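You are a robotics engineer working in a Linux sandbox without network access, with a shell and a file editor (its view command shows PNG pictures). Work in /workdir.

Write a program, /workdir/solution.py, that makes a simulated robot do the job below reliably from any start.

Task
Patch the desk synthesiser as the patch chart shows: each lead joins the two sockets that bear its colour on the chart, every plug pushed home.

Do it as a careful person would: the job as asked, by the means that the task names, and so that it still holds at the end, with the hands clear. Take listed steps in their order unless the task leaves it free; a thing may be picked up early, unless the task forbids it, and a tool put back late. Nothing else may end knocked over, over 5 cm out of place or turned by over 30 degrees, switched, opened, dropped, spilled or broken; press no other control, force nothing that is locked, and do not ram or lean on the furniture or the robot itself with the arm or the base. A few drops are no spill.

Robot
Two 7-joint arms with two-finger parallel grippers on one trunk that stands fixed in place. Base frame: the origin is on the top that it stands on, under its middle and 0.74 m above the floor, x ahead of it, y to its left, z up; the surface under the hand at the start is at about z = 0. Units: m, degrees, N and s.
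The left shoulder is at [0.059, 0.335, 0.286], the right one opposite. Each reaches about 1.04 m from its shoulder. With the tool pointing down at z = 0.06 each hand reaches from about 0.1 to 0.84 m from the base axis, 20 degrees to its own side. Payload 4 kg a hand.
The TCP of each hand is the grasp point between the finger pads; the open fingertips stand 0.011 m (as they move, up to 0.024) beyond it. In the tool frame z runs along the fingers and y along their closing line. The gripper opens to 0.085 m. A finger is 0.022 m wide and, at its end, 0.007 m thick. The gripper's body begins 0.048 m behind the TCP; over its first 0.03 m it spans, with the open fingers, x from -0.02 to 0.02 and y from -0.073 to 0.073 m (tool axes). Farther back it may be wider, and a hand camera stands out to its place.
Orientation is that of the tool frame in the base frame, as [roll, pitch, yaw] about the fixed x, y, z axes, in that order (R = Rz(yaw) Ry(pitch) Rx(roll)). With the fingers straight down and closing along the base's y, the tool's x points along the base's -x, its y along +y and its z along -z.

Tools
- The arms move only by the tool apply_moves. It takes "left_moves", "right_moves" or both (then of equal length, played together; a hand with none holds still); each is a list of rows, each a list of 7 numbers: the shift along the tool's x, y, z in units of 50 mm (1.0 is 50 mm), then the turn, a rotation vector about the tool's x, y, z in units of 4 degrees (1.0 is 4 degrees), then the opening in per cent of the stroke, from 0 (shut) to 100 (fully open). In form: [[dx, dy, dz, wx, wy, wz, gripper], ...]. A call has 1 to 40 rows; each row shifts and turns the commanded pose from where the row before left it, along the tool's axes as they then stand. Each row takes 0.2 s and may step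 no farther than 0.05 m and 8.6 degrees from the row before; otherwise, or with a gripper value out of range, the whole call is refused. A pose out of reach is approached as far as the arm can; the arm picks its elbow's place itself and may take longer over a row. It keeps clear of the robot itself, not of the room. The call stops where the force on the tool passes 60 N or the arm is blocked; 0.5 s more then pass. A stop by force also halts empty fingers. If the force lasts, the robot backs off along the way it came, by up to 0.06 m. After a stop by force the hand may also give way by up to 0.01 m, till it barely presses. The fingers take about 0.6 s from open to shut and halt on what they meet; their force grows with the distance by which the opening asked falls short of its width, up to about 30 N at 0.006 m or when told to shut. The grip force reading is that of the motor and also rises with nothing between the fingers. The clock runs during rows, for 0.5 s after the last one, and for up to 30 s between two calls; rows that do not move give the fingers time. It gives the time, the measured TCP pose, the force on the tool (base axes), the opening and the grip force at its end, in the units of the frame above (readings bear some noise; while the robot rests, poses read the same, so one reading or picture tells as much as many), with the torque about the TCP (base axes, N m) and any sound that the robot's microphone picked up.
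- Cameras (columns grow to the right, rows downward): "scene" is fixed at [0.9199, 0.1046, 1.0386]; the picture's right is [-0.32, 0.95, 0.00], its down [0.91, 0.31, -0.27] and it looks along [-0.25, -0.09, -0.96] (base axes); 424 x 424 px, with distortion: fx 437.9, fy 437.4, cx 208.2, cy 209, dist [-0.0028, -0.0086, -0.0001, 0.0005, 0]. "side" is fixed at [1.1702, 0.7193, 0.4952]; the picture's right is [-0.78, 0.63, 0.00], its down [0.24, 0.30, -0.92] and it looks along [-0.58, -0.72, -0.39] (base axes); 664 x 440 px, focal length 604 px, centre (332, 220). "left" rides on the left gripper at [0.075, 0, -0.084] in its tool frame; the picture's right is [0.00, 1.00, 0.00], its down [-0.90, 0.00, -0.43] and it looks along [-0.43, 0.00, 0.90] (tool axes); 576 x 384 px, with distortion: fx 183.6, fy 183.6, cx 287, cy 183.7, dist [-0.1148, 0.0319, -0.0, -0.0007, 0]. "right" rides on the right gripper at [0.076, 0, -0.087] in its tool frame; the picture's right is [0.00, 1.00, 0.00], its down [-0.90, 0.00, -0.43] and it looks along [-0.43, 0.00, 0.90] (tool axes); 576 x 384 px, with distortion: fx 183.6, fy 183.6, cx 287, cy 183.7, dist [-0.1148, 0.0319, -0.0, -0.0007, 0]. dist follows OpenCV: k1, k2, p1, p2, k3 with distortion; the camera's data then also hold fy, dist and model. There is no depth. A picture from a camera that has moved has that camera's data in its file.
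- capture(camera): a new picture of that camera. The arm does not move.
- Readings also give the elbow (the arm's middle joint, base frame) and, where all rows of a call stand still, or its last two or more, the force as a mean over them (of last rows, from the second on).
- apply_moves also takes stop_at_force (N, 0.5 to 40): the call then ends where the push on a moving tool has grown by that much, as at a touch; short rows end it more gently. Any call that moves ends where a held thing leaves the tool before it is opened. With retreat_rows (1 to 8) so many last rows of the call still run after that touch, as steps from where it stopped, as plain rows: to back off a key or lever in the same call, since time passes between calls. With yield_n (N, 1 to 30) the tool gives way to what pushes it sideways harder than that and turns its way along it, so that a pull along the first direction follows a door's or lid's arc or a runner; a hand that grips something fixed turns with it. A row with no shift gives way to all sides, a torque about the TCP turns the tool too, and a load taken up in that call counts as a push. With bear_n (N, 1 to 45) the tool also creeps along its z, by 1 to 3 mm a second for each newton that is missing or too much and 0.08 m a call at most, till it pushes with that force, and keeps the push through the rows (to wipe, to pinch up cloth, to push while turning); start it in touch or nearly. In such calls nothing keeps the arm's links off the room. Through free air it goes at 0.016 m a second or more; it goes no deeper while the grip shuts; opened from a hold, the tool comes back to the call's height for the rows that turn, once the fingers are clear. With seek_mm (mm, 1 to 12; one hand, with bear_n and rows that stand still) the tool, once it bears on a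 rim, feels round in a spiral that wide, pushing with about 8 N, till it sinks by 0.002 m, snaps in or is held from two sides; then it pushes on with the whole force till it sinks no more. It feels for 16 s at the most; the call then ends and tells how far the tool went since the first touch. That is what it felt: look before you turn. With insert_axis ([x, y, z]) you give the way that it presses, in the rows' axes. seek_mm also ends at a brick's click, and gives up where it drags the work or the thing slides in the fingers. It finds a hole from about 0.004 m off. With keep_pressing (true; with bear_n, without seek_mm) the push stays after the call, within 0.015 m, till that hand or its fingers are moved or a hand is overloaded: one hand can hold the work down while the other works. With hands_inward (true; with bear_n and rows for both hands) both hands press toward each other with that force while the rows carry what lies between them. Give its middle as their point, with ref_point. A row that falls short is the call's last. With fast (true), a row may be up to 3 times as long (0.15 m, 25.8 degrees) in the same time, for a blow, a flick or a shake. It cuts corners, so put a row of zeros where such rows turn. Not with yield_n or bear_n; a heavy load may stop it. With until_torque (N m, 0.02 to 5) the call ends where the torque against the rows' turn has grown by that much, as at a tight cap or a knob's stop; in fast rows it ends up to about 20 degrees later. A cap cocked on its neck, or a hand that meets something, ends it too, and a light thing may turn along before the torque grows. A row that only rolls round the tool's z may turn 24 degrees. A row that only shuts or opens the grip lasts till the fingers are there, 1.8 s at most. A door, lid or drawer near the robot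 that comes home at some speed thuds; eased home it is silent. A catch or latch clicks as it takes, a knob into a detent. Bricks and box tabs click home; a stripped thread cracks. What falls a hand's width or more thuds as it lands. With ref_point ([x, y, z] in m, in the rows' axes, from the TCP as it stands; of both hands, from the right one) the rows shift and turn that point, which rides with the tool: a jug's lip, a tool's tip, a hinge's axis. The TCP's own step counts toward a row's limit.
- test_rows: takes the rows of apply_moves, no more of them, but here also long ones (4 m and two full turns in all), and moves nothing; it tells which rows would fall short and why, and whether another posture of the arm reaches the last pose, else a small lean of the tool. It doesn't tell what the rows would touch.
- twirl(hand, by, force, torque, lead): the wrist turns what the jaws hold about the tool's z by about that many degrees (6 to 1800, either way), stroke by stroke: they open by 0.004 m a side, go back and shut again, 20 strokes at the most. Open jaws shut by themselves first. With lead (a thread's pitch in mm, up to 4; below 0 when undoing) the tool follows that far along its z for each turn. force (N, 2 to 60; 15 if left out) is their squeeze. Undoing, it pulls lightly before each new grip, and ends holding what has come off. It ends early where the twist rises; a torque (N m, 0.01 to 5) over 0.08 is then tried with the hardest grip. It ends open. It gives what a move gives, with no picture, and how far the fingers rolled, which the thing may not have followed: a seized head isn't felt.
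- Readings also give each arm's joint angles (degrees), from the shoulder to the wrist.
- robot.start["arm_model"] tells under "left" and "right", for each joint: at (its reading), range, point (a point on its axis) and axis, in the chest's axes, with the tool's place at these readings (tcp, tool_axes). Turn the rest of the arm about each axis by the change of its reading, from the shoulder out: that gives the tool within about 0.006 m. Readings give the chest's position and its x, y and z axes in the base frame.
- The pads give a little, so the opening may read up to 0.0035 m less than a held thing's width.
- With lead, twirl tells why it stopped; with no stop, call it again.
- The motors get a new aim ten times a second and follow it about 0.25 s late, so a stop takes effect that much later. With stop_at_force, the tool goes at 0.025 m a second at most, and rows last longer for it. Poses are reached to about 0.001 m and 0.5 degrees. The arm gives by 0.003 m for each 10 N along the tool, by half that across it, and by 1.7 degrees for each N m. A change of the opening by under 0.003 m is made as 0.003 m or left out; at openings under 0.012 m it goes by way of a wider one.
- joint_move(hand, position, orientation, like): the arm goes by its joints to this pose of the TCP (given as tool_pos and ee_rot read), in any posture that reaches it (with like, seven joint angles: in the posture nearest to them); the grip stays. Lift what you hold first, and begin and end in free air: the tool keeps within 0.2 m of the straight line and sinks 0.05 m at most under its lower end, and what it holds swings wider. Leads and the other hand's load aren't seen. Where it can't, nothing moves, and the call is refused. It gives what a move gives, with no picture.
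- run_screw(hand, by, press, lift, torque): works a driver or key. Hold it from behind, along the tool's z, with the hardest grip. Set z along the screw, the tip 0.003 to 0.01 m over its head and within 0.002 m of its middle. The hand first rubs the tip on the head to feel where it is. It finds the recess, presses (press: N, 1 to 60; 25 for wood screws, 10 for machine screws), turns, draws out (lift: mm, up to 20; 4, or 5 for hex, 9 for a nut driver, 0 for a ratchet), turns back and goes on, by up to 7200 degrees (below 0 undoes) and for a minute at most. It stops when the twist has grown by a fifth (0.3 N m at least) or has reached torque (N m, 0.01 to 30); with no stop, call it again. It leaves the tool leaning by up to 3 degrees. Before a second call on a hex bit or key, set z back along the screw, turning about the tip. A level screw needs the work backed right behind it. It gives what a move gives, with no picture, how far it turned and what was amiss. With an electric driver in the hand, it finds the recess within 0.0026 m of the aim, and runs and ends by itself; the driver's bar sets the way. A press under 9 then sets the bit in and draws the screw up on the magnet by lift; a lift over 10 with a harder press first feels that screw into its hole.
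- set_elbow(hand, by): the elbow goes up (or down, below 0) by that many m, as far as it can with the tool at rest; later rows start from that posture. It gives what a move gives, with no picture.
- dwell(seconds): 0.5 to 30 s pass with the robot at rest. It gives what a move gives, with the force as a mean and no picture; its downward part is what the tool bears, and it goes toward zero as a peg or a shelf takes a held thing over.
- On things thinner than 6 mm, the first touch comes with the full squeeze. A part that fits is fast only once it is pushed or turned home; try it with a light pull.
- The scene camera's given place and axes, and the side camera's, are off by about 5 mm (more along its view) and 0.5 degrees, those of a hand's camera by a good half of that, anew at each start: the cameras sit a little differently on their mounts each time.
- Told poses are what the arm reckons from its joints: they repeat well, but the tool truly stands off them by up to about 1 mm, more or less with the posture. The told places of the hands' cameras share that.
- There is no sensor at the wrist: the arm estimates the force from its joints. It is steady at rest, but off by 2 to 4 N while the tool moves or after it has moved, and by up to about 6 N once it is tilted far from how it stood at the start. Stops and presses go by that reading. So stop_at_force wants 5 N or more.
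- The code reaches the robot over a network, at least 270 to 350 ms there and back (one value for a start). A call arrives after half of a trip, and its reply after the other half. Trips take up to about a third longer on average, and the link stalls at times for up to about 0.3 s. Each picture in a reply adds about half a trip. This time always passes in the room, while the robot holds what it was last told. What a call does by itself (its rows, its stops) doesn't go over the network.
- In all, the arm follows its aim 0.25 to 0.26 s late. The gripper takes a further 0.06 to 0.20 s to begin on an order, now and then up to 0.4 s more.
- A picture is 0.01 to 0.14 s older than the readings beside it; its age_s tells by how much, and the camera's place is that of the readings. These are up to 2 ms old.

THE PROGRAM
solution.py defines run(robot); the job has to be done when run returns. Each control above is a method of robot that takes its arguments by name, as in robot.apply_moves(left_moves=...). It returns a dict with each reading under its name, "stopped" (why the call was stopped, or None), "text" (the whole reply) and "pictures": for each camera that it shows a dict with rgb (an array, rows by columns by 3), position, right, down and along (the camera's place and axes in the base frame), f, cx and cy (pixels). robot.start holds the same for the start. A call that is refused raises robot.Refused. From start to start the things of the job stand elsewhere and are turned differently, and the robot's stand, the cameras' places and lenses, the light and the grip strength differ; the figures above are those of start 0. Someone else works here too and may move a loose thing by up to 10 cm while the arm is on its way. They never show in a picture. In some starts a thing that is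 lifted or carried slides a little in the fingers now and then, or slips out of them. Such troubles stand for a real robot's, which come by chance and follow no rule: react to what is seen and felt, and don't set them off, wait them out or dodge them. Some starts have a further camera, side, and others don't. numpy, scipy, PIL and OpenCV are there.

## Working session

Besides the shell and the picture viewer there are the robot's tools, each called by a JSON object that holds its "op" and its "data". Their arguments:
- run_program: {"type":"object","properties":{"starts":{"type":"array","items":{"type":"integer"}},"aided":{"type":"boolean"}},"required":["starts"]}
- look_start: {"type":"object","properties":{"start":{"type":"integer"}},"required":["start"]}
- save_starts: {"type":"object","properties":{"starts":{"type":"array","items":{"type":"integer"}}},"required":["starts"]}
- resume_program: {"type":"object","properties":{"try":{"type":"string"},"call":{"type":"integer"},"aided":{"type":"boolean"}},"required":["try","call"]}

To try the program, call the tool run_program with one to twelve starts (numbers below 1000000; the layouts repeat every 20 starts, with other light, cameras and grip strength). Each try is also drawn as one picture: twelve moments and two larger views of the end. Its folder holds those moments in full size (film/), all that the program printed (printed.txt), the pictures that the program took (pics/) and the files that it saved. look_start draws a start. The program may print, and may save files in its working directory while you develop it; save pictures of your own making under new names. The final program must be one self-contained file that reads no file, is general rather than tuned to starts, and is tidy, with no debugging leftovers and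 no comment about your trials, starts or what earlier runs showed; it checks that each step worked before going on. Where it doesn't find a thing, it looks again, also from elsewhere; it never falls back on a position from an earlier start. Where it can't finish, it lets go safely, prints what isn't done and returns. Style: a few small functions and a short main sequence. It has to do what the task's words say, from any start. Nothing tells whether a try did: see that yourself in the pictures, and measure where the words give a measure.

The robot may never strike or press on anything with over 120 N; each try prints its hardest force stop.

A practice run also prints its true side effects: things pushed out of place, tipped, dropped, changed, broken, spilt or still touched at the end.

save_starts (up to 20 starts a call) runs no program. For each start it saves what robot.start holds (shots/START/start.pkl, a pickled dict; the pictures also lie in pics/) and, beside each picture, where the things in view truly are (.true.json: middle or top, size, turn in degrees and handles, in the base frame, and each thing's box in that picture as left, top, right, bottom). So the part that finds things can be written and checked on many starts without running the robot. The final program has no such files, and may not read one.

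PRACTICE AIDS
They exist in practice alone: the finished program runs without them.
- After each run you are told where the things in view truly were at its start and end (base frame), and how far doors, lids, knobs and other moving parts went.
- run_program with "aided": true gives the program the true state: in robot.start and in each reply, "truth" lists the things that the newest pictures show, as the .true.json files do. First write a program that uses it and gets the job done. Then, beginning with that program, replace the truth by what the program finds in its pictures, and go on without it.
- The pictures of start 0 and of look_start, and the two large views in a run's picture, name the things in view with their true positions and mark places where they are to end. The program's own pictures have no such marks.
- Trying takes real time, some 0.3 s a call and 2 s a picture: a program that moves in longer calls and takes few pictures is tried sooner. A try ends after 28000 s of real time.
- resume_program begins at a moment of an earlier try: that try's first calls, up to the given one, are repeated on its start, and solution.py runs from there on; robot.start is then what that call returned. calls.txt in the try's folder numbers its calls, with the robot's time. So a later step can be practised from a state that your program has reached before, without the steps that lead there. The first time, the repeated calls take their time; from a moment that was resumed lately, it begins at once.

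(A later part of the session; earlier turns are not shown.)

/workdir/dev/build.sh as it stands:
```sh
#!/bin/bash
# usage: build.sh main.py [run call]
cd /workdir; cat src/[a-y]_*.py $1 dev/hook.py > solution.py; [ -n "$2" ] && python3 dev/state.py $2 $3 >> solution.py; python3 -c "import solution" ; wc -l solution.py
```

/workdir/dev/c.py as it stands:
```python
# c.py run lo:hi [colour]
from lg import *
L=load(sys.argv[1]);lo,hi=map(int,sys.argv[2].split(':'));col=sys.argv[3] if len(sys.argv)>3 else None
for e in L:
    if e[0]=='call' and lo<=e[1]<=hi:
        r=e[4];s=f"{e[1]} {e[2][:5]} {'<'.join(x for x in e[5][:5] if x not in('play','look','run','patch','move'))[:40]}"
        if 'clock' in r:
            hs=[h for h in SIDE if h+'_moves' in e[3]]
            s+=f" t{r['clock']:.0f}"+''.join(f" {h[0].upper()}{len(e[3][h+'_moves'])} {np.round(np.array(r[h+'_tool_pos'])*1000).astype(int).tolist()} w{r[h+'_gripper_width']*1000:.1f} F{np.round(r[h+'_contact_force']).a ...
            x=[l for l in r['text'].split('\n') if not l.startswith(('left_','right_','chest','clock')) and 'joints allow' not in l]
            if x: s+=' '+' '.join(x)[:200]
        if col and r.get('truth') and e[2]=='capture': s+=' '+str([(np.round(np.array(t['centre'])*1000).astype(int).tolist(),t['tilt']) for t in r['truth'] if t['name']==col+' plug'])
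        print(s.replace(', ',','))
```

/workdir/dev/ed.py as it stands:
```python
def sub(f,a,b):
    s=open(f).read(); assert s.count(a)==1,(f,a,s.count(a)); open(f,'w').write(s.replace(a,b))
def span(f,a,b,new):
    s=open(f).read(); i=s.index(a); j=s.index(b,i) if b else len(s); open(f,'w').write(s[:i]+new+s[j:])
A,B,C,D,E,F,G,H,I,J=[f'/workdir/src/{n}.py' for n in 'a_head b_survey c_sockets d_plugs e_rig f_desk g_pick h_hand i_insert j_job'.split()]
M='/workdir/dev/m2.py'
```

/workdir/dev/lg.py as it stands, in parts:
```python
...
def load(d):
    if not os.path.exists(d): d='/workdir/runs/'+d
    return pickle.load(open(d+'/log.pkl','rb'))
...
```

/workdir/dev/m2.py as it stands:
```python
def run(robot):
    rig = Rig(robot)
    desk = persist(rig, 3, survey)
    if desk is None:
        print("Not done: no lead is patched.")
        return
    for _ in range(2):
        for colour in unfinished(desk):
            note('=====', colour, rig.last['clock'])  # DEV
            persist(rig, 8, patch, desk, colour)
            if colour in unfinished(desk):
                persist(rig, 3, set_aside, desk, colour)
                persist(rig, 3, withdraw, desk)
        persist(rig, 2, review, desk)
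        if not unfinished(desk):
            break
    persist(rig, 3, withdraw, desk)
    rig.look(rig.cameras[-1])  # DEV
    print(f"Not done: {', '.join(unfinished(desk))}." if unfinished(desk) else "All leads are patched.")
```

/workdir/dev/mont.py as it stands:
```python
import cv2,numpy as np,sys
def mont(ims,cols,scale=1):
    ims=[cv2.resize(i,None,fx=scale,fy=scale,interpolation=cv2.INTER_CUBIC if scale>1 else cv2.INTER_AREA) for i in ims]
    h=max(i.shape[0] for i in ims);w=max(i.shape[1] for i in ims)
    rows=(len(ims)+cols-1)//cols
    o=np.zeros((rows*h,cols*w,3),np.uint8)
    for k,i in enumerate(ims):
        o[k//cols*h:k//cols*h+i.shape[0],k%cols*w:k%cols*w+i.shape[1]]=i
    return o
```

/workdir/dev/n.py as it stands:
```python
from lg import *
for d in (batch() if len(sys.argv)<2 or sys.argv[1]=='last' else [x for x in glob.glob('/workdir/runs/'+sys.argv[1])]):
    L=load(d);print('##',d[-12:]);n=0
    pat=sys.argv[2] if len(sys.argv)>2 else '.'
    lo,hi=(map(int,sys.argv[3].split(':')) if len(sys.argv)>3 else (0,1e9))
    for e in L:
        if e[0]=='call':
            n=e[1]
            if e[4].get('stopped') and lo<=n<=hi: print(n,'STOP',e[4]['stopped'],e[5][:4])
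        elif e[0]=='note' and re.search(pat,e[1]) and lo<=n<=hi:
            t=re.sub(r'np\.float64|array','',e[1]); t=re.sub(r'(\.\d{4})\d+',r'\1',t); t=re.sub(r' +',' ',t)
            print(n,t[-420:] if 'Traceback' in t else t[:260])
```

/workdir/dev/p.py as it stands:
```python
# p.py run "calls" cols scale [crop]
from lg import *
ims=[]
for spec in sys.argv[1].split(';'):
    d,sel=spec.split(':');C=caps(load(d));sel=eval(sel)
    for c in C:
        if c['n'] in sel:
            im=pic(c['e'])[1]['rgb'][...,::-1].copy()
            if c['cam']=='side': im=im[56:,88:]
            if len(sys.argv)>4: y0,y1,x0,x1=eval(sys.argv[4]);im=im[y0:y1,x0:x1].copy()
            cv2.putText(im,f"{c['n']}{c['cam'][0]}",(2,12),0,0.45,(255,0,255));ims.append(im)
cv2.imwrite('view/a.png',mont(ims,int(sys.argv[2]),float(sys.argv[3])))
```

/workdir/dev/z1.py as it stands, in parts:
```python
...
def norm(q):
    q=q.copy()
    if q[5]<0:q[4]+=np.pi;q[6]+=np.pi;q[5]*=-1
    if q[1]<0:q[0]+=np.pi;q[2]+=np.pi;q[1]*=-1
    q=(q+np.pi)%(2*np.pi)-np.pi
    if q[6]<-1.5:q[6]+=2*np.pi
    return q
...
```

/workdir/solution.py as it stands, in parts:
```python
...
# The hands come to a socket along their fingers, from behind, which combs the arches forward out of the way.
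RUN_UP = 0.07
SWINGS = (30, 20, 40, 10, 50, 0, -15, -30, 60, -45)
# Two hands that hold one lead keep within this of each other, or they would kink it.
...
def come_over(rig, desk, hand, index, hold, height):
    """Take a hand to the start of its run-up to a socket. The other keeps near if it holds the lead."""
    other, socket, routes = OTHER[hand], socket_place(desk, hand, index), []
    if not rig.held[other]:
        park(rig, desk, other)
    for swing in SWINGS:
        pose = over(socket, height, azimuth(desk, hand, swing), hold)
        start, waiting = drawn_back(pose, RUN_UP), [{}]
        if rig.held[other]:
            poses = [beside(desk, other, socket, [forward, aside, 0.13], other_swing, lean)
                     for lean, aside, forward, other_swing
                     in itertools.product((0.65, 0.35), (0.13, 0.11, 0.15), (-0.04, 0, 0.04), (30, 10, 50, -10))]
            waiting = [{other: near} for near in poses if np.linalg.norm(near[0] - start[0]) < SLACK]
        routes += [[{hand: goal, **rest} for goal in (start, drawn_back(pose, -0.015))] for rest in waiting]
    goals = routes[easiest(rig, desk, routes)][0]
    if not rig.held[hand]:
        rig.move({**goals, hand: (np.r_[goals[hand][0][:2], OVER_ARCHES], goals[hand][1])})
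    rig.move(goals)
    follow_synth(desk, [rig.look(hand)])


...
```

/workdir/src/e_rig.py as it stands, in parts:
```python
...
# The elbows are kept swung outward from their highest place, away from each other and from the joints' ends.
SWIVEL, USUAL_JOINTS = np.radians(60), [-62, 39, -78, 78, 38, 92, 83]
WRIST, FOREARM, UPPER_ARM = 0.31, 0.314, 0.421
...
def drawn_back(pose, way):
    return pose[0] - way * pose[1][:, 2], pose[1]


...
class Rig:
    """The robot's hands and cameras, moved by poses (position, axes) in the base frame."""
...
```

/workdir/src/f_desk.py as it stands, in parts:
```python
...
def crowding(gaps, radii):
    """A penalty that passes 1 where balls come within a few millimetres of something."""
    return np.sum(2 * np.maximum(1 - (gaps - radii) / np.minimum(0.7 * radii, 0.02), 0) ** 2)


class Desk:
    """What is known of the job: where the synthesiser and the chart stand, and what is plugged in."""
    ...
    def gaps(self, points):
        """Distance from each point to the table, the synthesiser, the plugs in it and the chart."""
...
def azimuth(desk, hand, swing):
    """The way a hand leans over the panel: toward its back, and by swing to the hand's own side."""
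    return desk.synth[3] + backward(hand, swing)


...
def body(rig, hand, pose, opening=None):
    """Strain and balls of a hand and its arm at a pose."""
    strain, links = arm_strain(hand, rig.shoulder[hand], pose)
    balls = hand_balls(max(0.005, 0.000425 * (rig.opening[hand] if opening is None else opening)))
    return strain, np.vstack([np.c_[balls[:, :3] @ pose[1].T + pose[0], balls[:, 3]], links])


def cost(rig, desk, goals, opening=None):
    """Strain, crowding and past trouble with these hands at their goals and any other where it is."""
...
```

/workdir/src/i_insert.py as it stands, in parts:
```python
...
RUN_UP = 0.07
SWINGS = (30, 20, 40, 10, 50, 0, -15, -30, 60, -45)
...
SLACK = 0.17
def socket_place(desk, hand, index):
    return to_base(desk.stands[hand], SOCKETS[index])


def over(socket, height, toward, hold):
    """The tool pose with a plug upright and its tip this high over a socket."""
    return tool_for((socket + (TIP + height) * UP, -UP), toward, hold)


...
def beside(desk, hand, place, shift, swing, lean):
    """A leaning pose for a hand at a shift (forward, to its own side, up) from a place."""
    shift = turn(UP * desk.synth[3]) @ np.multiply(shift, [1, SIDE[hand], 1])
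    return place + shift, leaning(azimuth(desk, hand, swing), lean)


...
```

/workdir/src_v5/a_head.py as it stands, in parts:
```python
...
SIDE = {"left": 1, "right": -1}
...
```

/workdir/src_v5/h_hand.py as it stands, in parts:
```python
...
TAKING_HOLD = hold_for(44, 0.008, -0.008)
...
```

```bash
cd /workdir; export OMP_NUM_THREADS=1; sed -i 's/np.radians(60), \[-62/np.radians(50), [-62/' src/e_rig.py; cat > dev/z2.py <<'EOF'
from lg import *
st=pickle.load(open('dev/stands.pkl','rb'))
class R: pass
r=R();s=int(sys.argv[1]);r.start=pickle.load(open(f'shots/{s}/start.pkl','rb'));rig=Rig(r);desk=Desk(*st[s]);desk.stands={h:desk.synth for h in SIDE};rig.opening={h:0 for h in SIDE}
desk.seated=set(eval(sys.argv[3]))
h='left';idx=int(sys.argv[2])
for swing in sorted(SWINGS):
    pose=over(socket_place(desk,h,idx),0.015,azimuth(desk,h,swing),TAKING_HOLD);o=[]
    for p in (drawn_back(pose,RUN_UP),drawn_back(pose,-0.015)):
        stn,balls=body(rig,h,p);o+=[stn,crowding(desk.gaps(balls[:,:3]),balls[:,3])]
    best=min((max(cost(rig,desk,{h:p,'right':near}) for p in (drawn_back(pose,RUN_UP),drawn_back(pose,-0.015))),lean,aside,fw,os) for lean,aside,fw,os in itertools.product((0.65, 0.35), (0.13, 0.11, 0.15), (-0.04, 0, 0.04), (30, 10, 50, -10)) for near in [beside(desk,'right',socket_place(desk,h,idx),[fw,aside,0.13],os,lean)] if np.linalg.norm(near[0]-drawn_back(pose,RUN_UP)[0])<SLACK)
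    print(swing,np.round(o,2),np.round(best,2))
EOF
python3 dev/z2.py 19 2 "[9,13,10,11,8,12,4,7,3,6]"; python3 dev/z2.py 19 3 "[9,13,10,11,8,12,4,7]"; python3 - <<'EOF'
import pickle
st=pickle.load(open('/workdir/dev/stands.pkl','rb'));print(st[19])
EOF
```

```text
-45 [0.44 0.   0.08 0.  ] [ 7.3   0.35  0.15  0.04 50.  ]
-30 [0.12 1.62 0.   0.  ] [ 1.74  0.35  0.13  0.04 30.  ]
-15 [0.   8.06 0.   0.26] [ 8.06  0.35  0.11  0.04 30.  ]
0 [ 0.02 10.81  0.    0.46] [10.82  0.35  0.11  0.   10.  ]
10 [0.43 7.47 0.16 0.22] [ 7.9   0.35  0.11  0.   10.  ]
20 [60.98  3.07  0.52  0.05] [ 64.05   0.35   0.11  -0.04 -10.  ]
30 [65.51  0.08  0.88  0.41] [ 65.59   0.35   0.11  -0.04 -10.  ]
40 [70.86  0.   68.76  0.62] [ 70.86   0.35   0.11  -0.04 -10.  ]
50 [77.05  0.    0.99  0.63] [ 77.05   0.35   0.11  -0.04 -10.  ]
60 [85.79  0.    0.66  0.46] [ 85.79   0.35   0.11  -0.04 -10.  ]
-45 [0.29 0.   0.03 0.  ] [ 6.96  0.35  0.15  0.04 50.  ]
-30 [0.07 0.92 0.   0.  ] [ 0.98  0.35  0.13  0.04 30.  ]
-15 [0.   6.11 0.   0.09] [ 6.11  0.35  0.11  0.04 30.  ]
0 [0.55 8.37 0.35 0.22] [ 8.92  0.35  0.11  0.   10.  ]
10 [57.28  5.63  0.94  0.06] [62.92  0.35  0.11 -0.04 50.  ]
20 [61.58  2.06 60.97  0.05] [ 63.65   0.35   0.11  -0.04 -10.  ]
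30 [66.86  0.   65.29  0.41] [ 66.86   0.35   0.11  -0.04 -10.  ]
40 [72.79  0.   70.02  0.62] [ 72.79   0.35   0.11  -0.04 -10.  ]
50 [79.69  0.   75.08  0.63] [ 79.69   0.35   0.11  -0.04 -10.  ]
60 [91.47  0.    1.13  0.46] [ 91.47   0.35   0.11  -0.04 -10.  ]
(array([ 0.47801547,  0.00751996,  0.        , -0.01550047]), array([ 0.33391242, -0.02284589,  0.        ,  0.03963847]))
```

```bash
cd /workdir; export OMP_NUM_THREADS=1; python3 - <<'EOF'
import sys;sys.path.insert(0,'dev')
from ed import *
sub(I,"RUN_UP = 0.07\n","RUN_UPS = (0.07, 0.04)\n")
sub(I,"    for swing in SWINGS:\n        pose = over(socket","    for run_up, swing in itertools.product(RUN_UPS, SWINGS):\n        pose = over(socket")
sub(I,"drawn_back(pose, RUN_UP)","drawn_back(pose, run_up)")
sub(I,"-15, -30, 60, -45)","-15, -30, 60, -38)")
EOF
(python3 dev/y4.py "[0,6,7]" > /tmp/a.txt &  python3 dev/y4.py "[15,19,18]" > /tmp/b.txt; wait); cat /tmp/a.txt /tmp/b.txt; dev/build.sh dev/m2.py; python3 -m pyflakes solution.py 2>/dev/null | head
```

```text
0 |p 0.2 0.2/30 0.2/30 0.2/40 0.2/30 |r 0.2 0.2/30 0.2/30 0.2/30 0.2/30 |o 0.2 0.2/30 0.2/30 0.3/0 0.2/20 |g 0.2 0.2/30 0.3/-15 0.3/-15 0.2/30 |b 0.2 0.2/30 0.2/50 0.3/-15 0.2/30 |y 0.2 0.2/30 0.2/20 0.2/10 0.2/20 14
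6 |p 0.2 0.2/30 0.3/-30 0.3/-30 0.2/30 |r 0.2 0.2/30 0.2/30 0.2/20 0.3/10 |o 0.2 0.2/30 0.3/-15 0.3/-15 0.2/20 |g 0.2 0.2/30 0.3/-30 0.3/-30 0.2/30 |b 0.2 0.2/30 0.3/-15 0.3/-15 0.2/20 |y 0.2 0.2/10 0.3/-15 0.3/-15 0.3/0 15
7 |p 0.2 0.2/30 0.3/-15 0.3/-15 0.2/30 |r 0.2 0.2/40 0.2/30 0.2/30 0.3/50 |o 0.2 0.2/30 0.2/10 0.3/0 0.2/20 |g 0.2 0.2/30 0.3/-15 0.3/-15 0.2/20 |b 0.2 0.2/10 0.2/0 0.3/-15 0.3/0 |y 0.2 0.3/0 0.2/10 0.2/10 0.3/-15 15
15 |p 0.2 0.3/40 0.2/10 0.2/10 0.2/30 |r 0.3 0.2/10 0.2/20 0.2/30 0.3/0 |o 0.2 0.2/30 0.2/20 0.2/20 0.2/20 |g 0.2 0.2/30 0.2/10 0.3/10 0.2/30 |b 0.2 0.2/30 0.2/20 0.2/20 0.2/20 |y 0.3 0.2/20 0.2/20 0.3/-30 0.3/10 14
19 |p 0.2 0.2/30 0.3/-15 0.3/-15 0.2/30 |r 0.2 0.3/0 0.2/30 0.2/30 0.3/-15 |o 0.2 0.2/30 0.2/0 0.3/-15 0.2/20 |g 0.2 0.2/20 0.3/-15 0.5/-30 0.3/10 |b 0.2 0.2/0 0.3/-15 0.5/-30 0.3/0 |y 0.2 0.3/-15 0.2/10 0.6/-38 0.3/-15 14
18 |p 0.2 0.2/30 0.3/-15 0.3/-15 0.2/30 |r 0.2 0.2/10 0.2/30 0.2/30 0.3/0 |o 0.2 0.2/30 0.2/0 0.3/-15 0.2/20 |g 0.2 0.2/30 0.3/-15 0.3/-30 0.2/20 |b 0.2 0.2/10 0.3/-15 0.3/-15 0.3/10 |y 0.2 0.2/0 0.2/10 0.3/0 0.3/-15 15
1578 solution.py
```

{"op": "run_program", "data": {"starts": [79,66,75,61,47,58]}}

```text
start 79: the program ran to its end; ended at 1469 s after 764 calls; force stops 0; side effects: none; picture: runs/030_start79/film.png
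truly, at the start (base frame, m): red patch lead middle [0.387, -0.286, 0.002]; red plug middle [0.433, -0.208, 0.005], turned 172.0 degrees; red plug middle [0.391, -0.195, 0.005], turned 165.0 degrees; yellow patch lead middle [0.632, 0.232, 0.002]; yellow plug middle [0.651, 0.143, 0.005], turned -174.0 degrees; yellow plug middle [0.607, 0.144, 0.005], turned -178.0 degrees; blue patch lead middle [0.533, -0.286, 0.002]; blue plug middle [0.525, -0.195, 0.005], turned 14.0 degrees; blue plug middle [0.483, -0.21, 0.005], turned -157.0 degrees; green patch lead middle [0.434, 0.336, 0.002]; green plug middle [0.43, 0.245, 0.005], turned 166.0 degrees; green plug middle [0.388, 0.258, 0.005], turned -100.0 degrees; orange patch lead middle [0.654, -0.22, 0.002]; orange plug middle [0.641, -0.13, 0.005], turned -154.0 degrees; orange plug middle [0.6, -0.147, 0.005], turned -156.0 degrees; purple patch lead middle [0.587, 0.332, 0.002]
truly, at the end (base frame, m): red patch lead middle [0.569, -0.073, 0.1]; red plug middle [0.525, -0.044, 0.063], turned -105.0 degrees; red plug middle [0.525, -0.099, 0.063], turned 141.0 degrees; yellow patch lead middle [0.502, -0.025, 0.121]; yellow plug middle [0.485, -0.099, 0.063], turned -98.0 degrees; yellow plug middle [0.443, 0.011, 0.063], turned -149.0 degrees; blue patch lead middle [0.505, 0.02, 0.122]; blue plug middle [0.443, 0.066, 0.063], turned -42.0 degrees; blue plug middle [0.484, -0.044, 0.063], turned 3.0 degrees; green patch lead middle [0.501, 0.086, 0.117]; green plug middle [0.484, 0.011, 0.063], turned -66.0 degrees; green plug middle [0.443, 0.121, 0.063], turned -154.0 degrees; orange patch lead middle [0.547, 0.054, 0.119]; orange plug middle [0.484, 0.066, 0.063], turned -62.0 degrees; orange plug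 middle [0.525, 0.011, 0.063], turned 11.0 degrees; purple patch lead middle [0.541, 0.124, 0.112]
patch: the plug slipped in the right hand
patch: the plug slipped in the left hand
All leads are patched.

start 66: the program ran to its end; ended at 1407 s after 750 calls; force stops 0; side effects: none; picture: runs/030_start66/film.png
truly, at the start (base frame, m): red patch lead middle [0.425, -0.258, 0.002]; red plug middle [0.441, -0.169, 0.005], turned 6.0 degrees; red plug middle [0.398, -0.171, 0.005], turned -175.0 degrees; yellow patch lead middle [0.655, 0.319, 0.002]; yellow plug middle [0.672, 0.23, 0.005], turned -175.0 degrees; yellow plug middle [0.628, 0.232, 0.005], turned -180.0 degrees; blue patch lead middle [0.45, -0.267, 0.006]; blue plug middle [0.454, -0.179, 0.005], turned -12.0 degrees; blue plug middle [0.466, -0.181, 0.005], turned 2.0 degrees; green patch lead middle [0.438, 0.394, 0.002]; green plug middle [0.42, 0.304, 0.005], turned 157.0 degrees; green plug middle [0.38, 0.323, 0.005], turned -109.0 degrees; orange patch lead middle [0.541, -0.246, 0.002]; orange plug middle [0.601, -0.176, 0.005], turned -30.0 degrees; orange plug middle [0.561, -0.158, 0.005], turned 157.0 degrees; purple patch lead middle [0.512, 0.364, 0.002]
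truly, at the end (base frame, m): red patch lead middle [0.588, -0.032, 0.116]; red plug middle [0.545, 0.006, 0.063], turned -146.0 degrees; red plug middle [0.543, -0.049, 0.063], turned 12.0 degrees; yellow patch lead middle [0.52, 0.025, 0.127]; yellow plug middle [0.502, -0.047, 0.063], turned -83.0 degrees; yellow plug middle [0.465, 0.064, 0.063], turned -166.0 degrees; blue patch lead middle [0.52, 0.075, 0.133]; blue plug middle [0.467, 0.119, 0.063], turned -5.0 degrees; blue plug middle [0.504, 0.008, 0.063], turned 100.0 degrees; green patch lead middle [0.511, 0.123, 0.139]; green plug middle [0.469, 0.174, 0.063], turned -159.0 degrees; green plug middle [0.507, 0.063, 0.063], turned 11.0 degrees; orange patch lead middle [0.549, 0.102, 0.142]; orange plug middle [0.547, 0.061, 0.063], turned -167.0 degrees; orange plug middle [0.508, 0.118, 0.063], turned -147.0 degrees; purple patch lead middle [0.564, 0.175, 0.121]
All leads are patched.

start 75: the program ran to its end; ended at 459 s after 243 calls; force stops 0; side effects: patch red a is still touched; picture: runs/030_start75/film.png
truly, at the start (base frame, m): red patch lead middle [0.124, -0.19, 0.002]; red plug middle [0.215, -0.185, 0.005], turned 115.0 degrees; red plug middle [0.202, -0.142, 0.005], turned 108.0 degrees; yellow patch lead middle [0.753, 0.055, 0.002]; yellow plug middle [0.689, -0.011, 0.005], turned 130.0 degrees; yellow plug middle [0.666, 0.027, 0.005], turned 126.0 degrees; blue patch lead middle [0.217, -0.269, 0.002]; blue plug middle [0.296, -0.224, 0.005], turned -51.0 degrees; blue plug middle [0.265, -0.192, 0.005], turned 137.0 degrees; green patch lead middle [0.569, 0.256, 0.002]; green plug middle [0.55, 0.167, 0.005], turned 156.0 degrees; green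 plug middle [0.51, 0.186, 0.005], turned -110.0 degrees; orange patch lead middle [0.252, -0.365, 0.002]; orange plug middle [0.327, -0.314, 0.005], turned 142.0 degrees; orange plug middle [0.295, -0.285, 0.005], turned 140.0 degrees; purple patch lead middle [0.678, 0.173, 0.002]
truly, at the end (base frame, m): red patch lead middle [0.197, -0.266, 0.273]; red plug middle [0.195, -0.283, 0.36], turned -10.0 degrees; red plug middle [0.221, -0.255, 0.15], turned -80.0 degrees; yellow patch lead middle [0.753, 0.055, 0.002]; yellow plug middle [0.689, -0.011, 0.005], turned 130.0 degrees; yellow plug middle [0.666, 0.027, 0.005], turned 126.0 degrees; blue patch lead middle [0.217, -0.269, 0.002]; blue plug middle [0.296, -0.224, 0.005], turned -46.0 degrees; blue plug middle [0.265, -0.192, 0.005], turned 134.0 degrees; green patch lead middle [0.569, 0.256, 0.002]; green plug middle [0.55, 0.167, 0.005], turned 156.0 degrees; green plug middle [0.51, 0.186, 0.005], turned -110.0 degrees; orange patch lead middle [0.252, -0.365, 0.002]; orange plug middle [0.327, -0.314, 0.005], turned 142.0 degrees; orange plug middle [0.295, -0.285, 0.005], turned 140.0 degrees; purple patch lead middle [0.255, -0.278, 0.006]
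patch: a hand did not get where it was sent
patch: a hand did not get where it was sent
patch: a hand did not get where it was sent
patch: a hand did not get where it was sent
patch: a hand did not get where it was sent
patch: a hand did not get where it was sent
patch: a hand did not get where it was sent
patch: a hand did not get where it was sent
set_aside: a hand did not get where it was sent
set_aside: a hand did not get where it was sent
set_aside: a hand did not get where it was sent
patch: no way for the hands is clear
patch: a hand did not get where it was sent
patch: a cable holds the hand back
patch: a cable holds the hand back
patch: a cable holds the hand back
patch: a cable holds the hand back
patch: a cable holds the hand back
                                      ^^^^^^^^^^^^^^^^^^^^^^^
KeyboardInterrupt

start 61: the program ran to its end; ended at 1983 s after 957 calls; force stops 0; side effects: none; picture: runs/030_start61/film.png
truly, at the start (base frame, m): red patch lead middle [0.467, -0.232, 0.003]; red plug middle [0.479, -0.141, 0.005], turned 5.0 degrees; red plug middle [0.434, -0.148, 0.005], turned 6.0 degrees; yellow patch lead middle [0.679, 0.367, 0.002]; yellow plug middle [0.661, 0.278, 0.005], turned 163.0 degrees; yellow plug middle [0.621, 0.296, 0.005], turned 158.0 degrees; blue patch lead middle [0.516, -0.268, 0.004]; blue plug middle [0.563, -0.186, 0.005], turned 163.0 degrees; blue plug middle [0.521, -0.18, 0.005], turned 161.0 degrees; green patch lead middle [0.428, 0.355, 0.002]; green plug middle [0.466, 0.272, 0.005], turned -167.0 degrees; green plug middle [0.423, 0.264, 0.005], turned -73.0 degrees; orange patch lead middle [0.7, -0.226, 0.002]; orange plug middle [0.695, -0.135, 0.005], turned -159.0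 degrees; orange plug middle [0.653, -0.148, 0.005], turned -161.0 degrees; purple patch lead middle [0.546, 0.353, 0.002]
truly, at the end (base frame, m): red patch lead middle [0.672, -0.005, 0.137]; red plug middle [0.641, -0.04, 0.063], turned 42.0 degrees; red plug middle [0.64, 0.015, 0.063], turned 147.0 degrees; yellow patch lead middle [0.617, 0.028, 0.12]; yellow plug middle [0.6, -0.041, 0.063], turned -60.0 degrees; yellow plug middle [0.556, 0.068, 0.063], turned 163.0 degrees; blue patch lead middle [0.586, 0.035, 0.121]; blue plug middle [0.598, 0.014, 0.063], turned 12.0 degrees; blue plug middle [0.555, 0.123, 0.063], turned -16.0 degrees; green patch lead middle [0.612, 0.144, 0.118]; green plug middle [0.597, 0.069, 0.063], turned -41.0 degrees; green plug middle [0.553, 0.178, 0.063], turned -169.0 degrees; orange patch lead middle [0.659, 0.108, 0.119]; orange plug middle [0.596, 0.124, 0.063], turned -91.0 degrees; orange plug middle [0.638, 0.07, 0.063], turned 21.0 degrees; purple patch lead middle [0.62, 0.147, 0.149]
patch: the plug slipped in the left hand
patch: the dangling plug was missed
patch: no way for the hands is clear
patch: the dangling plug was missed
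patch: no way for the hands is clear
patch: no way for the hands is clear
patch: no way for the hands is clear
patch: no way for the hands is clear
patch: no way for the hands is clear
All leads are patched.

start 47: the program ran to its end; ended at 1419 s after 738 calls; force stops 0; side effects: none; picture: runs/030_start47/film.png
truly, at the start (base frame, m): red patch lead middle [0.302, -0.282, 0.002]; red plug middle [0.356, -0.208, 0.005], turned 166.0 degrees; red plug middle [0.315, -0.192, 0.005], turned 159.0 degrees; yellow patch lead middle [0.578, 0.345, 0.002]; yellow plug middle [0.611, 0.26, 0.005], turned -164.0 degrees; yellow plug middle [0.568, 0.254, 0.005], turned -168.0 degrees; blue patch lead middle [0.463, -0.286, 0.002]; blue plug middle [0.481, -0.197, 0.005], turned -3.0 degrees; blue plug middle [0.437, -0.199, 0.005], turned -174.0 degrees; green patch lead middle [0.399, 0.324, 0.002]; green plug middle [0.421, 0.235, 0.005], turned -178.0 degrees; green plug middle [0.377, 0.235, 0.005], turned -98.0 degrees; orange patch lead middle [0.528, -0.325, 0.002]; orange plug middle [0.577, -0.248, 0.005], turned 165.0 degrees; orange plug middle [0.535, -0.235, 0.005], turned 163.0 degrees; purple patch lead middle [0.466, 0.322, 0.002]
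truly, at the end (base frame, m): red patch lead middle [0.583, -0.079, 0.142]; red plug middle [0.558, -0.102, 0.063], turned -164.0 degrees; red plug middle [0.559, -0.047, 0.063], turned 179.0 degrees; yellow patch lead middle [0.531, -0.038, 0.131]; yellow plug middle [0.517, -0.102, 0.063], turned -83.0 degrees; yellow plug middle [0.477, 0.008, 0.063], turned 179.0 degrees; blue patch lead middle [0.516, 0.02, 0.139]; blue plug middle [0.518, -0.047, 0.063], turned 16.0 degrees; blue plug middle [0.477, 0.063, 0.063], turned -170.0 degrees; green patch lead middle [0.51, 0.065, 0.144]; green plug middle [0.477, 0.118, 0.063], turned -177.0 degrees; green plug middle [0.518, 0.008, 0.063], turned 23.0 degrees; orange patch lead middle [0.553, 0.051, 0.144]; orange plug middle [0.559, 0.008, 0.063], turned 31.0 degrees; orange plug middle [0.518, 0.063, 0.063], turned 170.0 degrees; purple patch lead middle [0.575, 0.122, 0.111]
patch: the plug slipped in the right hand
All leads are patched.

start 58: the program ran to its end; ended at 1377 s after 703 calls; force stops 0; side effects: none; picture: runs/030_start58/film.png
truly, at the start (base frame, m): red patch lead middle [0.419, -0.326, 0.002]; red plug middle [0.445, -0.239, 0.005], turned -174.0 degrees; red plug middle [0.401, -0.237, 0.005], turned 179.0 degrees; yellow patch lead middle [0.598, 0.323, 0.002]; yellow plug middle [0.647, 0.246, 0.005], turned -154.0 degrees; yellow plug middle [0.605, 0.232, 0.005], turned -158.0 degrees; blue patch lead middle [0.519, -0.27, 0.002]; blue plug middle [0.521, -0.179, 0.005], turned 7.0 degrees; blue plug middle [0.478, -0.189, 0.005], turned -164.0 degrees; green patch lead middle [0.356, 0.314, 0.002]; green plug middle [0.41, 0.241, 0.005], turned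 -156.0 degrees; green plug middle [0.369, 0.224, 0.005], turned -62.0 degrees; orange patch lead middle [0.588, -0.287, 0.002]; orange plug middle [0.613, -0.199, 0.005], turned -178.0 degrees; orange plug middle [0.569, -0.198, 0.005], turned -180.0 degrees; purple patch lead middle [0.499, 0.311, 0.002]
truly, at the end (base frame, m): red patch lead middle [0.565, -0.052, 0.147]; red plug middle [0.559, -0.092, 0.063], turned 71.0 degrees; red plug middle [0.559, -0.036, 0.063], turned 131.0 degrees; yellow patch lead middle [0.534, -0.026, 0.129]; yellow plug middle [0.518, -0.092, 0.063], turned -89.0 degrees; yellow plug middle [0.477, 0.018, 0.063], turned 160.0 degrees; blue patch lead middle [0.533, 0.02, 0.13]; blue plug middle [0.477, 0.073, 0.063], turned -83.0 degrees; blue plug middle [0.518, -0.037, 0.063], turned -2.0 degrees; green patch lead middle [0.518, 0.087, 0.138]; green plug middle [0.477, 0.128, 0.063], turned 40.0 degrees; green plug middle [0.518, 0.018, 0.063], turned -10.0 degrees; orange patch lead middle [0.559, 0.057, 0.143]; orange plug middle [0.559, 0.018, 0.063], turned 37.0 degrees; orange plug middle [0.518, 0.073, 0.063], turned -170.0 degrees; purple patch lead middle [0.551, 0.105, 0.148]
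All leads are patched.
```

```bash
cd /workdir; python3 dev/n.py last 'TROUBLE|snag|settle|real|follow' | cut -c1-170 | grep -v '^ ' | head -90
```

```text
## /030_start47
272 settle right [22.8, 43.9, 95.8, 78.0, 135.1, -102.6, -22.7]
617 STOP stopped in row 5 (right hand): the held thing left the tool; the commanded pose is now the measured one ['play', 'move', 'take_up', 'side_by_side']
617 TROUBLE patch the plug slipped in the right hand 1162.3
717 follow 2 2 [0.0005, -0.0003, 0.0, -0.0001]
725 follow 2 3 [0.0007, -0.0008, -0.0, -0.0031]
737 real 1675 cpu 51
## /030_start58
320 STOP stopped in row 20 (left hand): the force on the tool changed by as much as was asked; the commanded pose now lies on the row's line, as far along as the tool got
321 STOP stopped in row 5 (left hand): the force on the tool changed by as much as was asked; the commanded pose now lies on the row's line, as far along as the tool got 
321 snag left [-0.4, 0.5, -0.3] [0.4861, 0.0737, 0.2385]
322 STOP stopped in row 4 (left hand): the force on the tool changed by as much as was asked; the commanded pose now lies on the row's line, as far along as the tool got 
322 snag left [0.0, 0.9, -0.6] [0.486, 0.0733, 0.2387]
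691 follow 2 2 [0.0015, 0.0001, 0.0, -0.0041]
699 follow 2 3 [0.0003, -0.0006, -0.0, -0.0032]
703 real 1657 cpu 47
## /030_start61
198 STOP stopped in row 8 (left hand): the held thing left the tool; the commanded pose is now the measured one ['play', 'move', 'come_over', 'take_aim']
198 TROUBLE patch the plug slipped in the left hand 348.7
205 settle left [22.7, 43.9, 96.0, 78.1, 135.1, -102.7, -22.8]
548 TROUBLE patch the dangling plug was missed 1016.1
559 TROUBLE patch no way for the hands is clear 1046.4
580 TROUBLE patch the dangling plug was missed 1104.5
602 TROUBLE patch no way for the hands is clear 1163.9
623 TROUBLE patch no way for the hands is clear 1212.4
630 settle right [-13.2, 19.9, 13.2, 76.5, 175.4, -84.4, -59.8]
648 TROUBLE patch no way for the hands is clear 1298.1
665 TROUBLE patch no way for the hands is clear 1339.7
680 TROUBLE patch no way for the hands is clear 1379.0
712 snag left [-1.9, -0.7, 0.2] [0.6278, 0.3132, 0.2755]
839 snag left [0.3, -1.0, -1.8] [0.4587, 0.3313, 0.2757]
947 follow 2 2 [0.0005, 0.0, -0.0, -0.0001]
953 follow 2 2 [-0.0002, 0.0003, 0.0, 0.0011]
956 real 2305 cpu 70
## /030_start66
233 settle left [22.6, 43.7, 95.8, 78.1, 135.2, -102.7, -22.7]
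740 follow 2 2 [-0.0001, -0.0012, -0.0, -0.0]
747 follow 2 2 [0.0, -0.0002, 0.0, -0.004]
750 real 1692 cpu 50
## /030_start75
93 TROUBLE patch a hand did not get where it was sent 171.1
95 TROUBLE patch a hand did not get where it was sent 173.2
97 TROUBLE patch a hand did not get where it was sent 175.2
99 TROUBLE patch a hand did not get where it was sent 177.2
101 TROUBLE patch a hand did not get where it was sent 179.2
103 TROUBLE patch a hand did not get where it was sent 181.1
105 TROUBLE patch a hand did not get where it was sent 183.1
107 TROUBLE patch a hand did not get where it was sent 185.1
109 TROUBLE set_aside a hand did not get where it was sent 187.1
111 TROUBLE set_aside a hand did not get where it was sent 189.0
113 TROUBLE set_aside a hand did not get where it was sent 191.0
117 settle right [22.2, 36.2, 83.3, 78.2, 144.0, -95.6, -30.2]
173 TROUBLE patch no way for the hands is clear 337.0
190 TROUBLE patch a hand did not get where it was sent 373.5
194 snag left [0.1, 0.2, 0.5] [0.139, -0.2422, 0.225]
195 snag left [0.1, 0.0, 0.1] [0.1387, -0.2421, 0.2249]
197 snag left [0.0, 0.0, -0.1] [0.1388, -0.2421, 0.225]
198 snag left [0.1, 0.0, 0.1] [0.1388, -0.2421, 0.225]
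200 snag left [0.1, 0.0, 0.0] [0.1388, -0.2421, 0.225]
201 snag left [-0.1, 0.0, 0.0] [0.1388, -0.2421, 0.225]
202 TROUBLE patch a cable holds the hand back 410.8
203 settle left [81.4, 64.3, -55.5, 100.6, 113.0, 117.4, 2.7]
204 snag left [0.0, 0.2, 0.2] [0.1388, -0.2421, 0.2251]
205 snag left [0.0, -0.1, 0.0] [0.1388, -0.2421, 0.2251]
207 snag left [-0.1, -0.1, 0.0] [0.1388, -0.2421, 0.2251]
208 snag left [0.0, 0.0, 0.0] [0.1388, -0.2421, 0.2251]
210 snag left [-0.1, 0.0, -0.3] [0.1388, -0.2421, 0.2252]
211 snag left [0.1, -0.1, 0.2] [0.1388, -0.2421, 0.2252]
212 TROUBLE patch a cable holds the hand back 422.7
213 settle left [80.5, 64.2, -57.1, 100.9, 112.8, 117.3, 2.8]
214 snag left [-0.1, 0.1, 0.0] [0.1387, -0.2412, 0.2253]
215 snag left [0.2, -0.2, 0.0] [0.1387, -0.2412, 0.2253]
217 snag left [0.1, 0.0, -0.1] [0.1387, -0.2413, 0.2254]
218 snag left [-0.1, 0.0, 0.1] [0.1387, -0.2413, 0.2254]
220 snag left [0.0, 0.0, 0.0] [0.1387, -0.2413, 0.2254]
221 snag left [0.0, 0.0, -0.1] [0.1387, -0.2413, 0.2254]
222 TROUBLE patch a cable holds the hand back 434.6
223 settle left [79.7, 64.3, -58.9, 100.4, 112.6, 117.3, 3.3]
224 snag left [0.0, 0.0, 0.1] [0.1391, -0.2415, 0.2258]
225 snag left [0.0, 0.1, -0.1] [0.1391, -0.2415, 0.2258]
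227 snag left [0.0, -0.1, 0.1] [0.1389, -0.2417, 0.2255]
228 snag left [0.0, 0.2, 0.1] [0.1389, -0.2417, 0.2255]
230 snag left [-0.1, -0.1, -0.1] [0.1389, -0.2417, 0.2256]
231 snag left [-0.1, 0.0, 0.0] [0.1389, -0.2417, 0.2256]
232 TROUBLE patch a cable holds the hand back 446.6
233 settle left [79.2, 64.0, -59.5, 100.4, 112.2, 116.8, 3.3]
234 snag left [-0.2, 0.0, -0.2] [0.1389, -0.2417, 0.2256]
235 snag left [0.1, -0.1, 0.2] [0.1389, -0.2417, 0.2256]
237 snag left [0.0, -0.1, 0.0] [0.1389, -0.2417, 0.2256]
238 snag left [0.1, 0.1, 0.0] [0.1389, -0.2417, 0.2256]
```

```bash
cd /workdir; python3 dev/n.py 030_start61 'TROUBLE|=====|spot|dangling|take|formation|pinch' 525:712 | cut -c1-170; python3 dev/c.py 030_start75 62:96 none q | grep -v captu | grep -v test_ | cut -c1-250;
```

```text
## /030_start61
526 formation 0.22 0 20
528 spot left 0.7464 (9, 0)
528 formation 0.22 0 20
530 formation 0.22 1 20
540 dangling 0.5087 [0.036, -0.042, 0.009]
540 take right [0.5458, 0.2434, 0.1717] [-0.1534, -0.2282, -0.9615] [9, 4]
540 formation 0.2 0 6
543 take right [0.5458, 0.2438, 0.1723] [-0.1404, -0.1834, -0.973] [9, 4, 0]
543 formation 0.2 0 1
548 TROUBLE patch the dangling plug was missed 1016.1
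548 spot left 0.795 (9, 1)
559 dangling 0.7166 [-0.036, -0.015, -0.018]
559 take right [0.4701, 0.2698, 0.1479] [0.7206, 0.1796, -0.6696] [24, 14]
559 formation 19.45 4 6
559 formation 57.88 2 6
559 formation 129.36 0 6
559 formation 170.49 1 6
559 formation 188.85 3 6
559 formation 195.85 5 6
559 TROUBLE patch no way for the hands is clear 1046.4
559 spot left 0.8489 (0, 3)
570 dangling 0.6756 [-0.03, -0.024, -0.021]
570 take right [0.5206, 0.3037, 0.1398] [0.4631, 0.4886, -0.7395] [15, 16]
570 formation 2.54 4 6
575 take right [0.5163, 0.2988, 0.1464] [0.5168, 0.5225, -0.6781] [18, 13, 4]
575 formation 2.7 0 1
580 TROUBLE patch the dangling plug was missed 1104.5
589 spot left 1.0473 (4, 3)
597 dangling 0.6877 [-0.045, -0.039, -0.003]
597 take right [0.5476, 0.2976, 0.1518] [0.6701, 0.2998, -0.679] [15, 12]
597 formation 2.5 4 6
602 take right [0.546, 0.2983, 0.1515] [0.8203, 0.1595, -0.5493] [13, 19, 13]
602 formation 15.49 0 1
602 TROUBLE patch no way for the hands is clear 1163.9
611 spot left 1.2232 (0, 0)
619 dangling 0.7363 [-0.033, -0.021, -0.018]
619 take right [0.5122, 0.3065, 0.1479] [0.6101, 0.2572, -0.7494] [20, 10]
619 formation 2.68 2 6
623 take right [0.5115, 0.3091, 0.1454] [0.8313, -0.2405, -0.5011] [23, 15, 17]
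623 formation 31.68 0 1
623 TROUBLE patch no way for the hands is clear 1212.4
627 spot left 1.2289 (0, 2)
643 dangling 0.7074 [-0.03, -0.027, -0.021]
643 take right [0.5161, 0.3004, 0.1438] [0.5822, 0.4571, -0.6724] [19, 12]
643 formation 2.71 4 6
648 take right [0.5151, 0.3004, 0.1448] [0.8788, 0.0364, -0.4758] [20, 13, 19]
648 formation 16.47 0 1
648 TROUBLE patch no way for the hands is clear 1298.1
657 spot left 1.2626 (0, 1)
665 dangling 0.7282 [-0.036, -0.024, -0.015]
665 take right [0.5125, 0.2998, 0.1518] [0.3817, 0.5393, -0.7507] [18, 10]
665 formation 61.7 4 6
665 formation 64.44 2 6
665 formation 79.37 5 6
665 formation 104.93 1 6
665 formation 112.39 3 6
665 formation 115.9 0 6
665 TROUBLE patch no way for the hands is clear 1339.7
665 spot left 1.5081 (5, 0)
676 dangling 0.7706 [-0.042, -0.015, -0.021]
676 take right [0.5452, 0.2744, 0.1443] [0.7153, 0.0469, -0.6973] [21, 14]
676 formation 1.02 2 6
680 take right [0.5459, 0.2727, 0.1444] [0.809, -0.3113, -0.4986] [20, 18, 21]
680 formation 7.82 0 1
680 TROUBLE patch no way for the hands is clear 1379.0
686 formation 0.4 10 20
696 ===== yellow 1432.5
697 formation 0.2 0 20
706 pinch yellow left [0.621, 0.297, 0.005] [-0.4201, -0.9075, -0.0] [24] 40 0 0.001
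62 apply travel<pinch<pick_up t107 L4 [626,101,100] w25.6 F[0,-1,0] q[-2,67,-65,64,58,80,86]
63 apply travel<pinch<pick_up t108 L4 [626,101,60] w25.6 F[0,0,-1] q[-2,70,-64,66,60,76,85]
65 apply pinch<pick_up<take_both t111 L4 [626,101,32] w25.6 F[1,-1,1] q[-2,72,-62,66,61,74,84]
66 apply pinch<pick_up<take_both t112 L4 [626,102,25] w25.9 F[0,-1,2] q[-2,72,-62,67,62,73,84]
67 dwell wait<pinch<pick_up<take_both t114
68 apply grip<close_on_plug<pinch<pick_up t115 L1 [626,103,25] w9.6 F[0,0,3] q[-2,72,-62,67,62,73,84]
69 apply pinch<pick_up<take_both t116 L4 [626,101,44] w9.6 F[1,0,0] q[-2,71,-63,66,60,75,85]
70 apply lift<lift_clear<pinch<pick_up<take_both t128 L20 [626,102,300] w9.6 F[1,0,-2] q[5,55,-67,39,51,104,98]
71 apply travel<carry<let_dangle t131 L11 [517,152,413] w9.6 F[1,0,-1] q[-19,36,-90,73,51,95,122]
72 apply travel<let_dangle<hand_over t138 R32 [651,50,270] w43.2 F[0,0,1] q[-5,65,-92,73,79,67,158]
73 set_e trim<travel<let_dangle<hand_over t140
74 apply travel<let_dangle<hand_over t142 R4 [648,50,250] w43.2 F[2,0,0] q[-3,52,-65,76,54,47,166]
75 apply find_dangling<hand_over<take_both t143 R4 [648,50,250] w43.2 F[0,1,0] q[-3,52,-65,75,54,47,167]
77 apply find_dangling<hand_over<take_both t145 R5 [545,98,240] w43.2 F[0,0,0] q[4,43,-60,90,58,38,147]
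80 apply take_dangling<hand_over<take_both t149 R5 [572,130,167] w43.2 F[0,0,1] q[29,39,-9,100,71,-11,118]
81 set_e trim<take_dangling<hand_over<take_both t152
84 apply take_dangling<hand_over<take_both t155 R5 [592,153,168] w43.2 F[1,1,1] q[72,57,65,95,71,-56,83]
85 apply grip<close_on_plug<take_dangling<hand_ov t157 R1 [592,153,168] w9.3 F[1,1,1] q[72,57,65,95,71,-56,83]
87 apply take_up<side_by_side<hand_over t160 L11 [590,216,270] w9.6 F[0,0,0] q[-47,56,-99,108,78,57,140] R11 [590,86,270] w9.3 F[1,1,-1] q[83,52,84,88,106,-56,40]
88 set_e trim<take_up<side_by_side<hand_over t162
90 apply take_up<side_by_side<let_dangle t164 L4 [590,216,270] w9.6 F[0,1,-1] q[-48,43,-86,108,64,41,148] R4 [590,86,270] w9.3 F[1,1,-1] q[83,52,84,88,106,-56,40]
92 apply take_up<side_by_side<let_dangle t170 L26 [284,-165,270] w9.6 F[0,0,-1] q[17,39,-78,97,56,56,140] R26 [286,-296,272] w9.3 F[0,2,0] q[119,46,156,138,147,-65,39]
93 apply let_dangle<hand_over<take_both t171 L9 [283,-166,268] w9.6 F[0,0,0] q[18,39,-78,98,57,55,139] R9 [287,-296,272] w9.3 F[0,2,0] q[119,46,156,138,147,-65,39] right hand out of reach,approached as far as the arm can: row 1 (row 1: the arm would 
94 apply grip<let_go<ease_arms t172 R1 [287,-296,272] w25.3 F[0,2,0] q[119,46,156,138,147,-65,39] heard: thud
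95 apply let_go<ease_arms t173 R4 [287,-296,272] w25.3 F[0,2,0] q[119,46,156,138,147,-65,39] right hand out of reach,approached as far as the arm can: row 1 (row 1: the arm would meet the robot's body; short by 0.005 m and 0.0 degrees)
96 apply grip<let_go<ease_arms t174 R1 [287,-296,272] w25.3 F[0,2,0] q[119,46,156,138,147,-65,39]
```

```bash
cd /workdir; python3 dev/n.py 030_start75 'spot|dangling|take|formation|pinch|best' 55:93 | cut -c1-170; python3 dev/c.py 030_start75 81:82 none q | cut -c1-250; python3 - <<'EOF'
import sys;sys.path.insert(0,'dev')
from lg import *
L=load('030_start75')
for e in L:
    if e[0]=='call' and e[1] in (77,80,81,84,88): print(e[1],e[2],e[3] if e[2]=='set_elbow' else '',e[4]['right_joint angles'],e[4]['right_elbow'])
EOF
python3 dev/c.py 030_start61 505:541 none | grep -v test_ | cut -c1-200;  python3 dev/p.py "030_start61:range(500,562)" 4 0.8
```

```text
## /030_start75
57 formation 0.2 0 20
61 best 1.0 2
64 pinch purple left [0.6242, 0.1001, 0.005] [-0.7672, -0.6414, 0.0001] [23] 90 0 -0.002
70 spot left 0.7234 (8, 2)
78 dangling 0.915 [0.012, 0.018, -0.012]
78 take right [0.6014, 0.1677, 0.1511] [-0.0465, 0.1146, -0.9923] [23, 24]
78 formation 0.2 0 6
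82 take right [0.6011, 0.1679, 0.1514] [-0.0503, 0.1057, -0.9931] [23, 23, 19]
82 formation 0.2 0 1
85 formation 0.2 0 20
88 spot right 0.4 (0, 0)
88 formation 0.2 0 20
90 formation 1.28 19 20
81 set_e trim<take_dangling<hand_over<take_both t152
82 captu take_dangling<hand_over<take_both
77 apply_moves  [3.9, 42.7, -59.9, 90.4, 57.8, 38.5, 147.0] [0.341, -0.32, 0.5991]
80 apply_moves  [29.0, 39.4, -9.2, 99.7, 71.0, -10.9, 118.5] [0.2961, -0.2062, 0.6109]
81 set_elbow {'hand': 'right', 'by': -0.0931430986445227} [73.1, 55.6, 66.4, 101.5, 68.6, -57.9, 88.4] [0.171, 0.0029, 0.5189]
84 apply_moves  [71.7, 57.1, 65.2, 94.8, 71.2, -55.8, 82.8] [0.181, 0.006, 0.509]
88 set_elbow {'hand': 'left', 'by': 0.07576806786083354} [82.6, 51.7, 83.8, 88.2, 105.5, -55.6, 40.0] [0.114, 0.0001, 0.5408]
505 captu pinch<pick_up<take_both
506 apply pinch<pick_up<take_both t937 R4 [546,-180,32] w25.1 F[0,-1,0]
507 apply pinch<pick_up<take_both t939 R4 [547,-180,24] w25.1 F[0,-1,0]
508 dwell wait<pinch<pick_up<take_both t940
509 apply grip<close_on_plug<pinch<pick_up t941 R1 [547,-180,24] w9.5 F[0,-1,2]
510 apply pinch<pick_up<take_both t943 R4 [547,-180,44] w9.5 F[0,-1,-1]
511 apply lift<lift_clear<pinch<pick_up<take_both t954 R20 [548,-178,300] w9.5 F[-1,-2,-1]
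512 apply travel<carry<let_dangle t957 R8 [587,-193,447] w9.5 F[1,-1,0]
513 apply travel<let_dangle<hand_over t964 L32 [582,-92,269] w43.3 F[-1,-1,0]
514 set_e trim<travel<let_dangle<hand_over t965
515 apply travel<let_dangle<hand_over t967 L4 [581,-92,250] w43.3 F[0,-3,0]
516 apply find_dangling<hand_over<take_both t969 L4 [582,-92,250] w43.3 F[-1,-2,0]
517 captu find_dangling<hand_over<take_both
518 apply find_dangling<hand_over<take_both t971 L5 [478,-139,240] w43.3 F[0,-2,0]
519 captu find_dangling<hand_over<take_both
521 apply take_dangling<hand_over<take_both t974 L4 [500,-146,182] w43.3 F[0,-2,0]
522 set_e trim<take_dangling<hand_over<take_both t975
523 captu take_dangling<hand_over<take_both
525 apply take_dangling<hand_over<take_both t978 L5 [519,-169,180] w43.3 F[-1,-1,-1]
526 apply grip<close_on_plug<take_dangling<hand_ov t980 L1 [519,-169,180] w9.5 F[-1,-1,-1]
528 apply take_up<side_by_side<hand_over t984 L11 [522,-128,270] w9.5 F[0,-2,0] R11 [522,-259,270] w9.5 F[1,0,1]
530 apply take_up<side_by_side<let_dangle t986 L4 [522,-129,270] w9.5 F[0,-2,0] R4 [523,-258,270] w9.5 F[0,0,1]
532 apply take_up<side_by_side<let_dangle t992 L26 [510,351,272] w9.5 F[0,-2,0] R26 [511,222,268] w9.5 F[1,0,1]
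533 apply let_dangle<hand_over<take_both t995 L8 [438,310,383] w9.5 F[-1,-1,-3] R8 [510,287,192] w9.5 F[0,0,4]
534 apply grip<let_dangle<hand_over<take_both t996 R1 [510,287,190] w42.9 F[2,0,1]
535 apply let_dangle<hand_over<take_both t998 R4 [473,242,230] w42.9 F[0,2,1]
536 dwell wait<let_dangle<hand_over<take_both t1002
537 apply find_dangling<hand_over<take_both t1003 R5 [569,186,250] w42.9 F[1,1,0]
538 captu find_dangling<hand_over<take_both
539 apply find_dangling<hand_over<take_both t1006 R5 [466,233,240] w42.9 F[0,0,0]
540 captu find_dangling<hand_over<take_both
```

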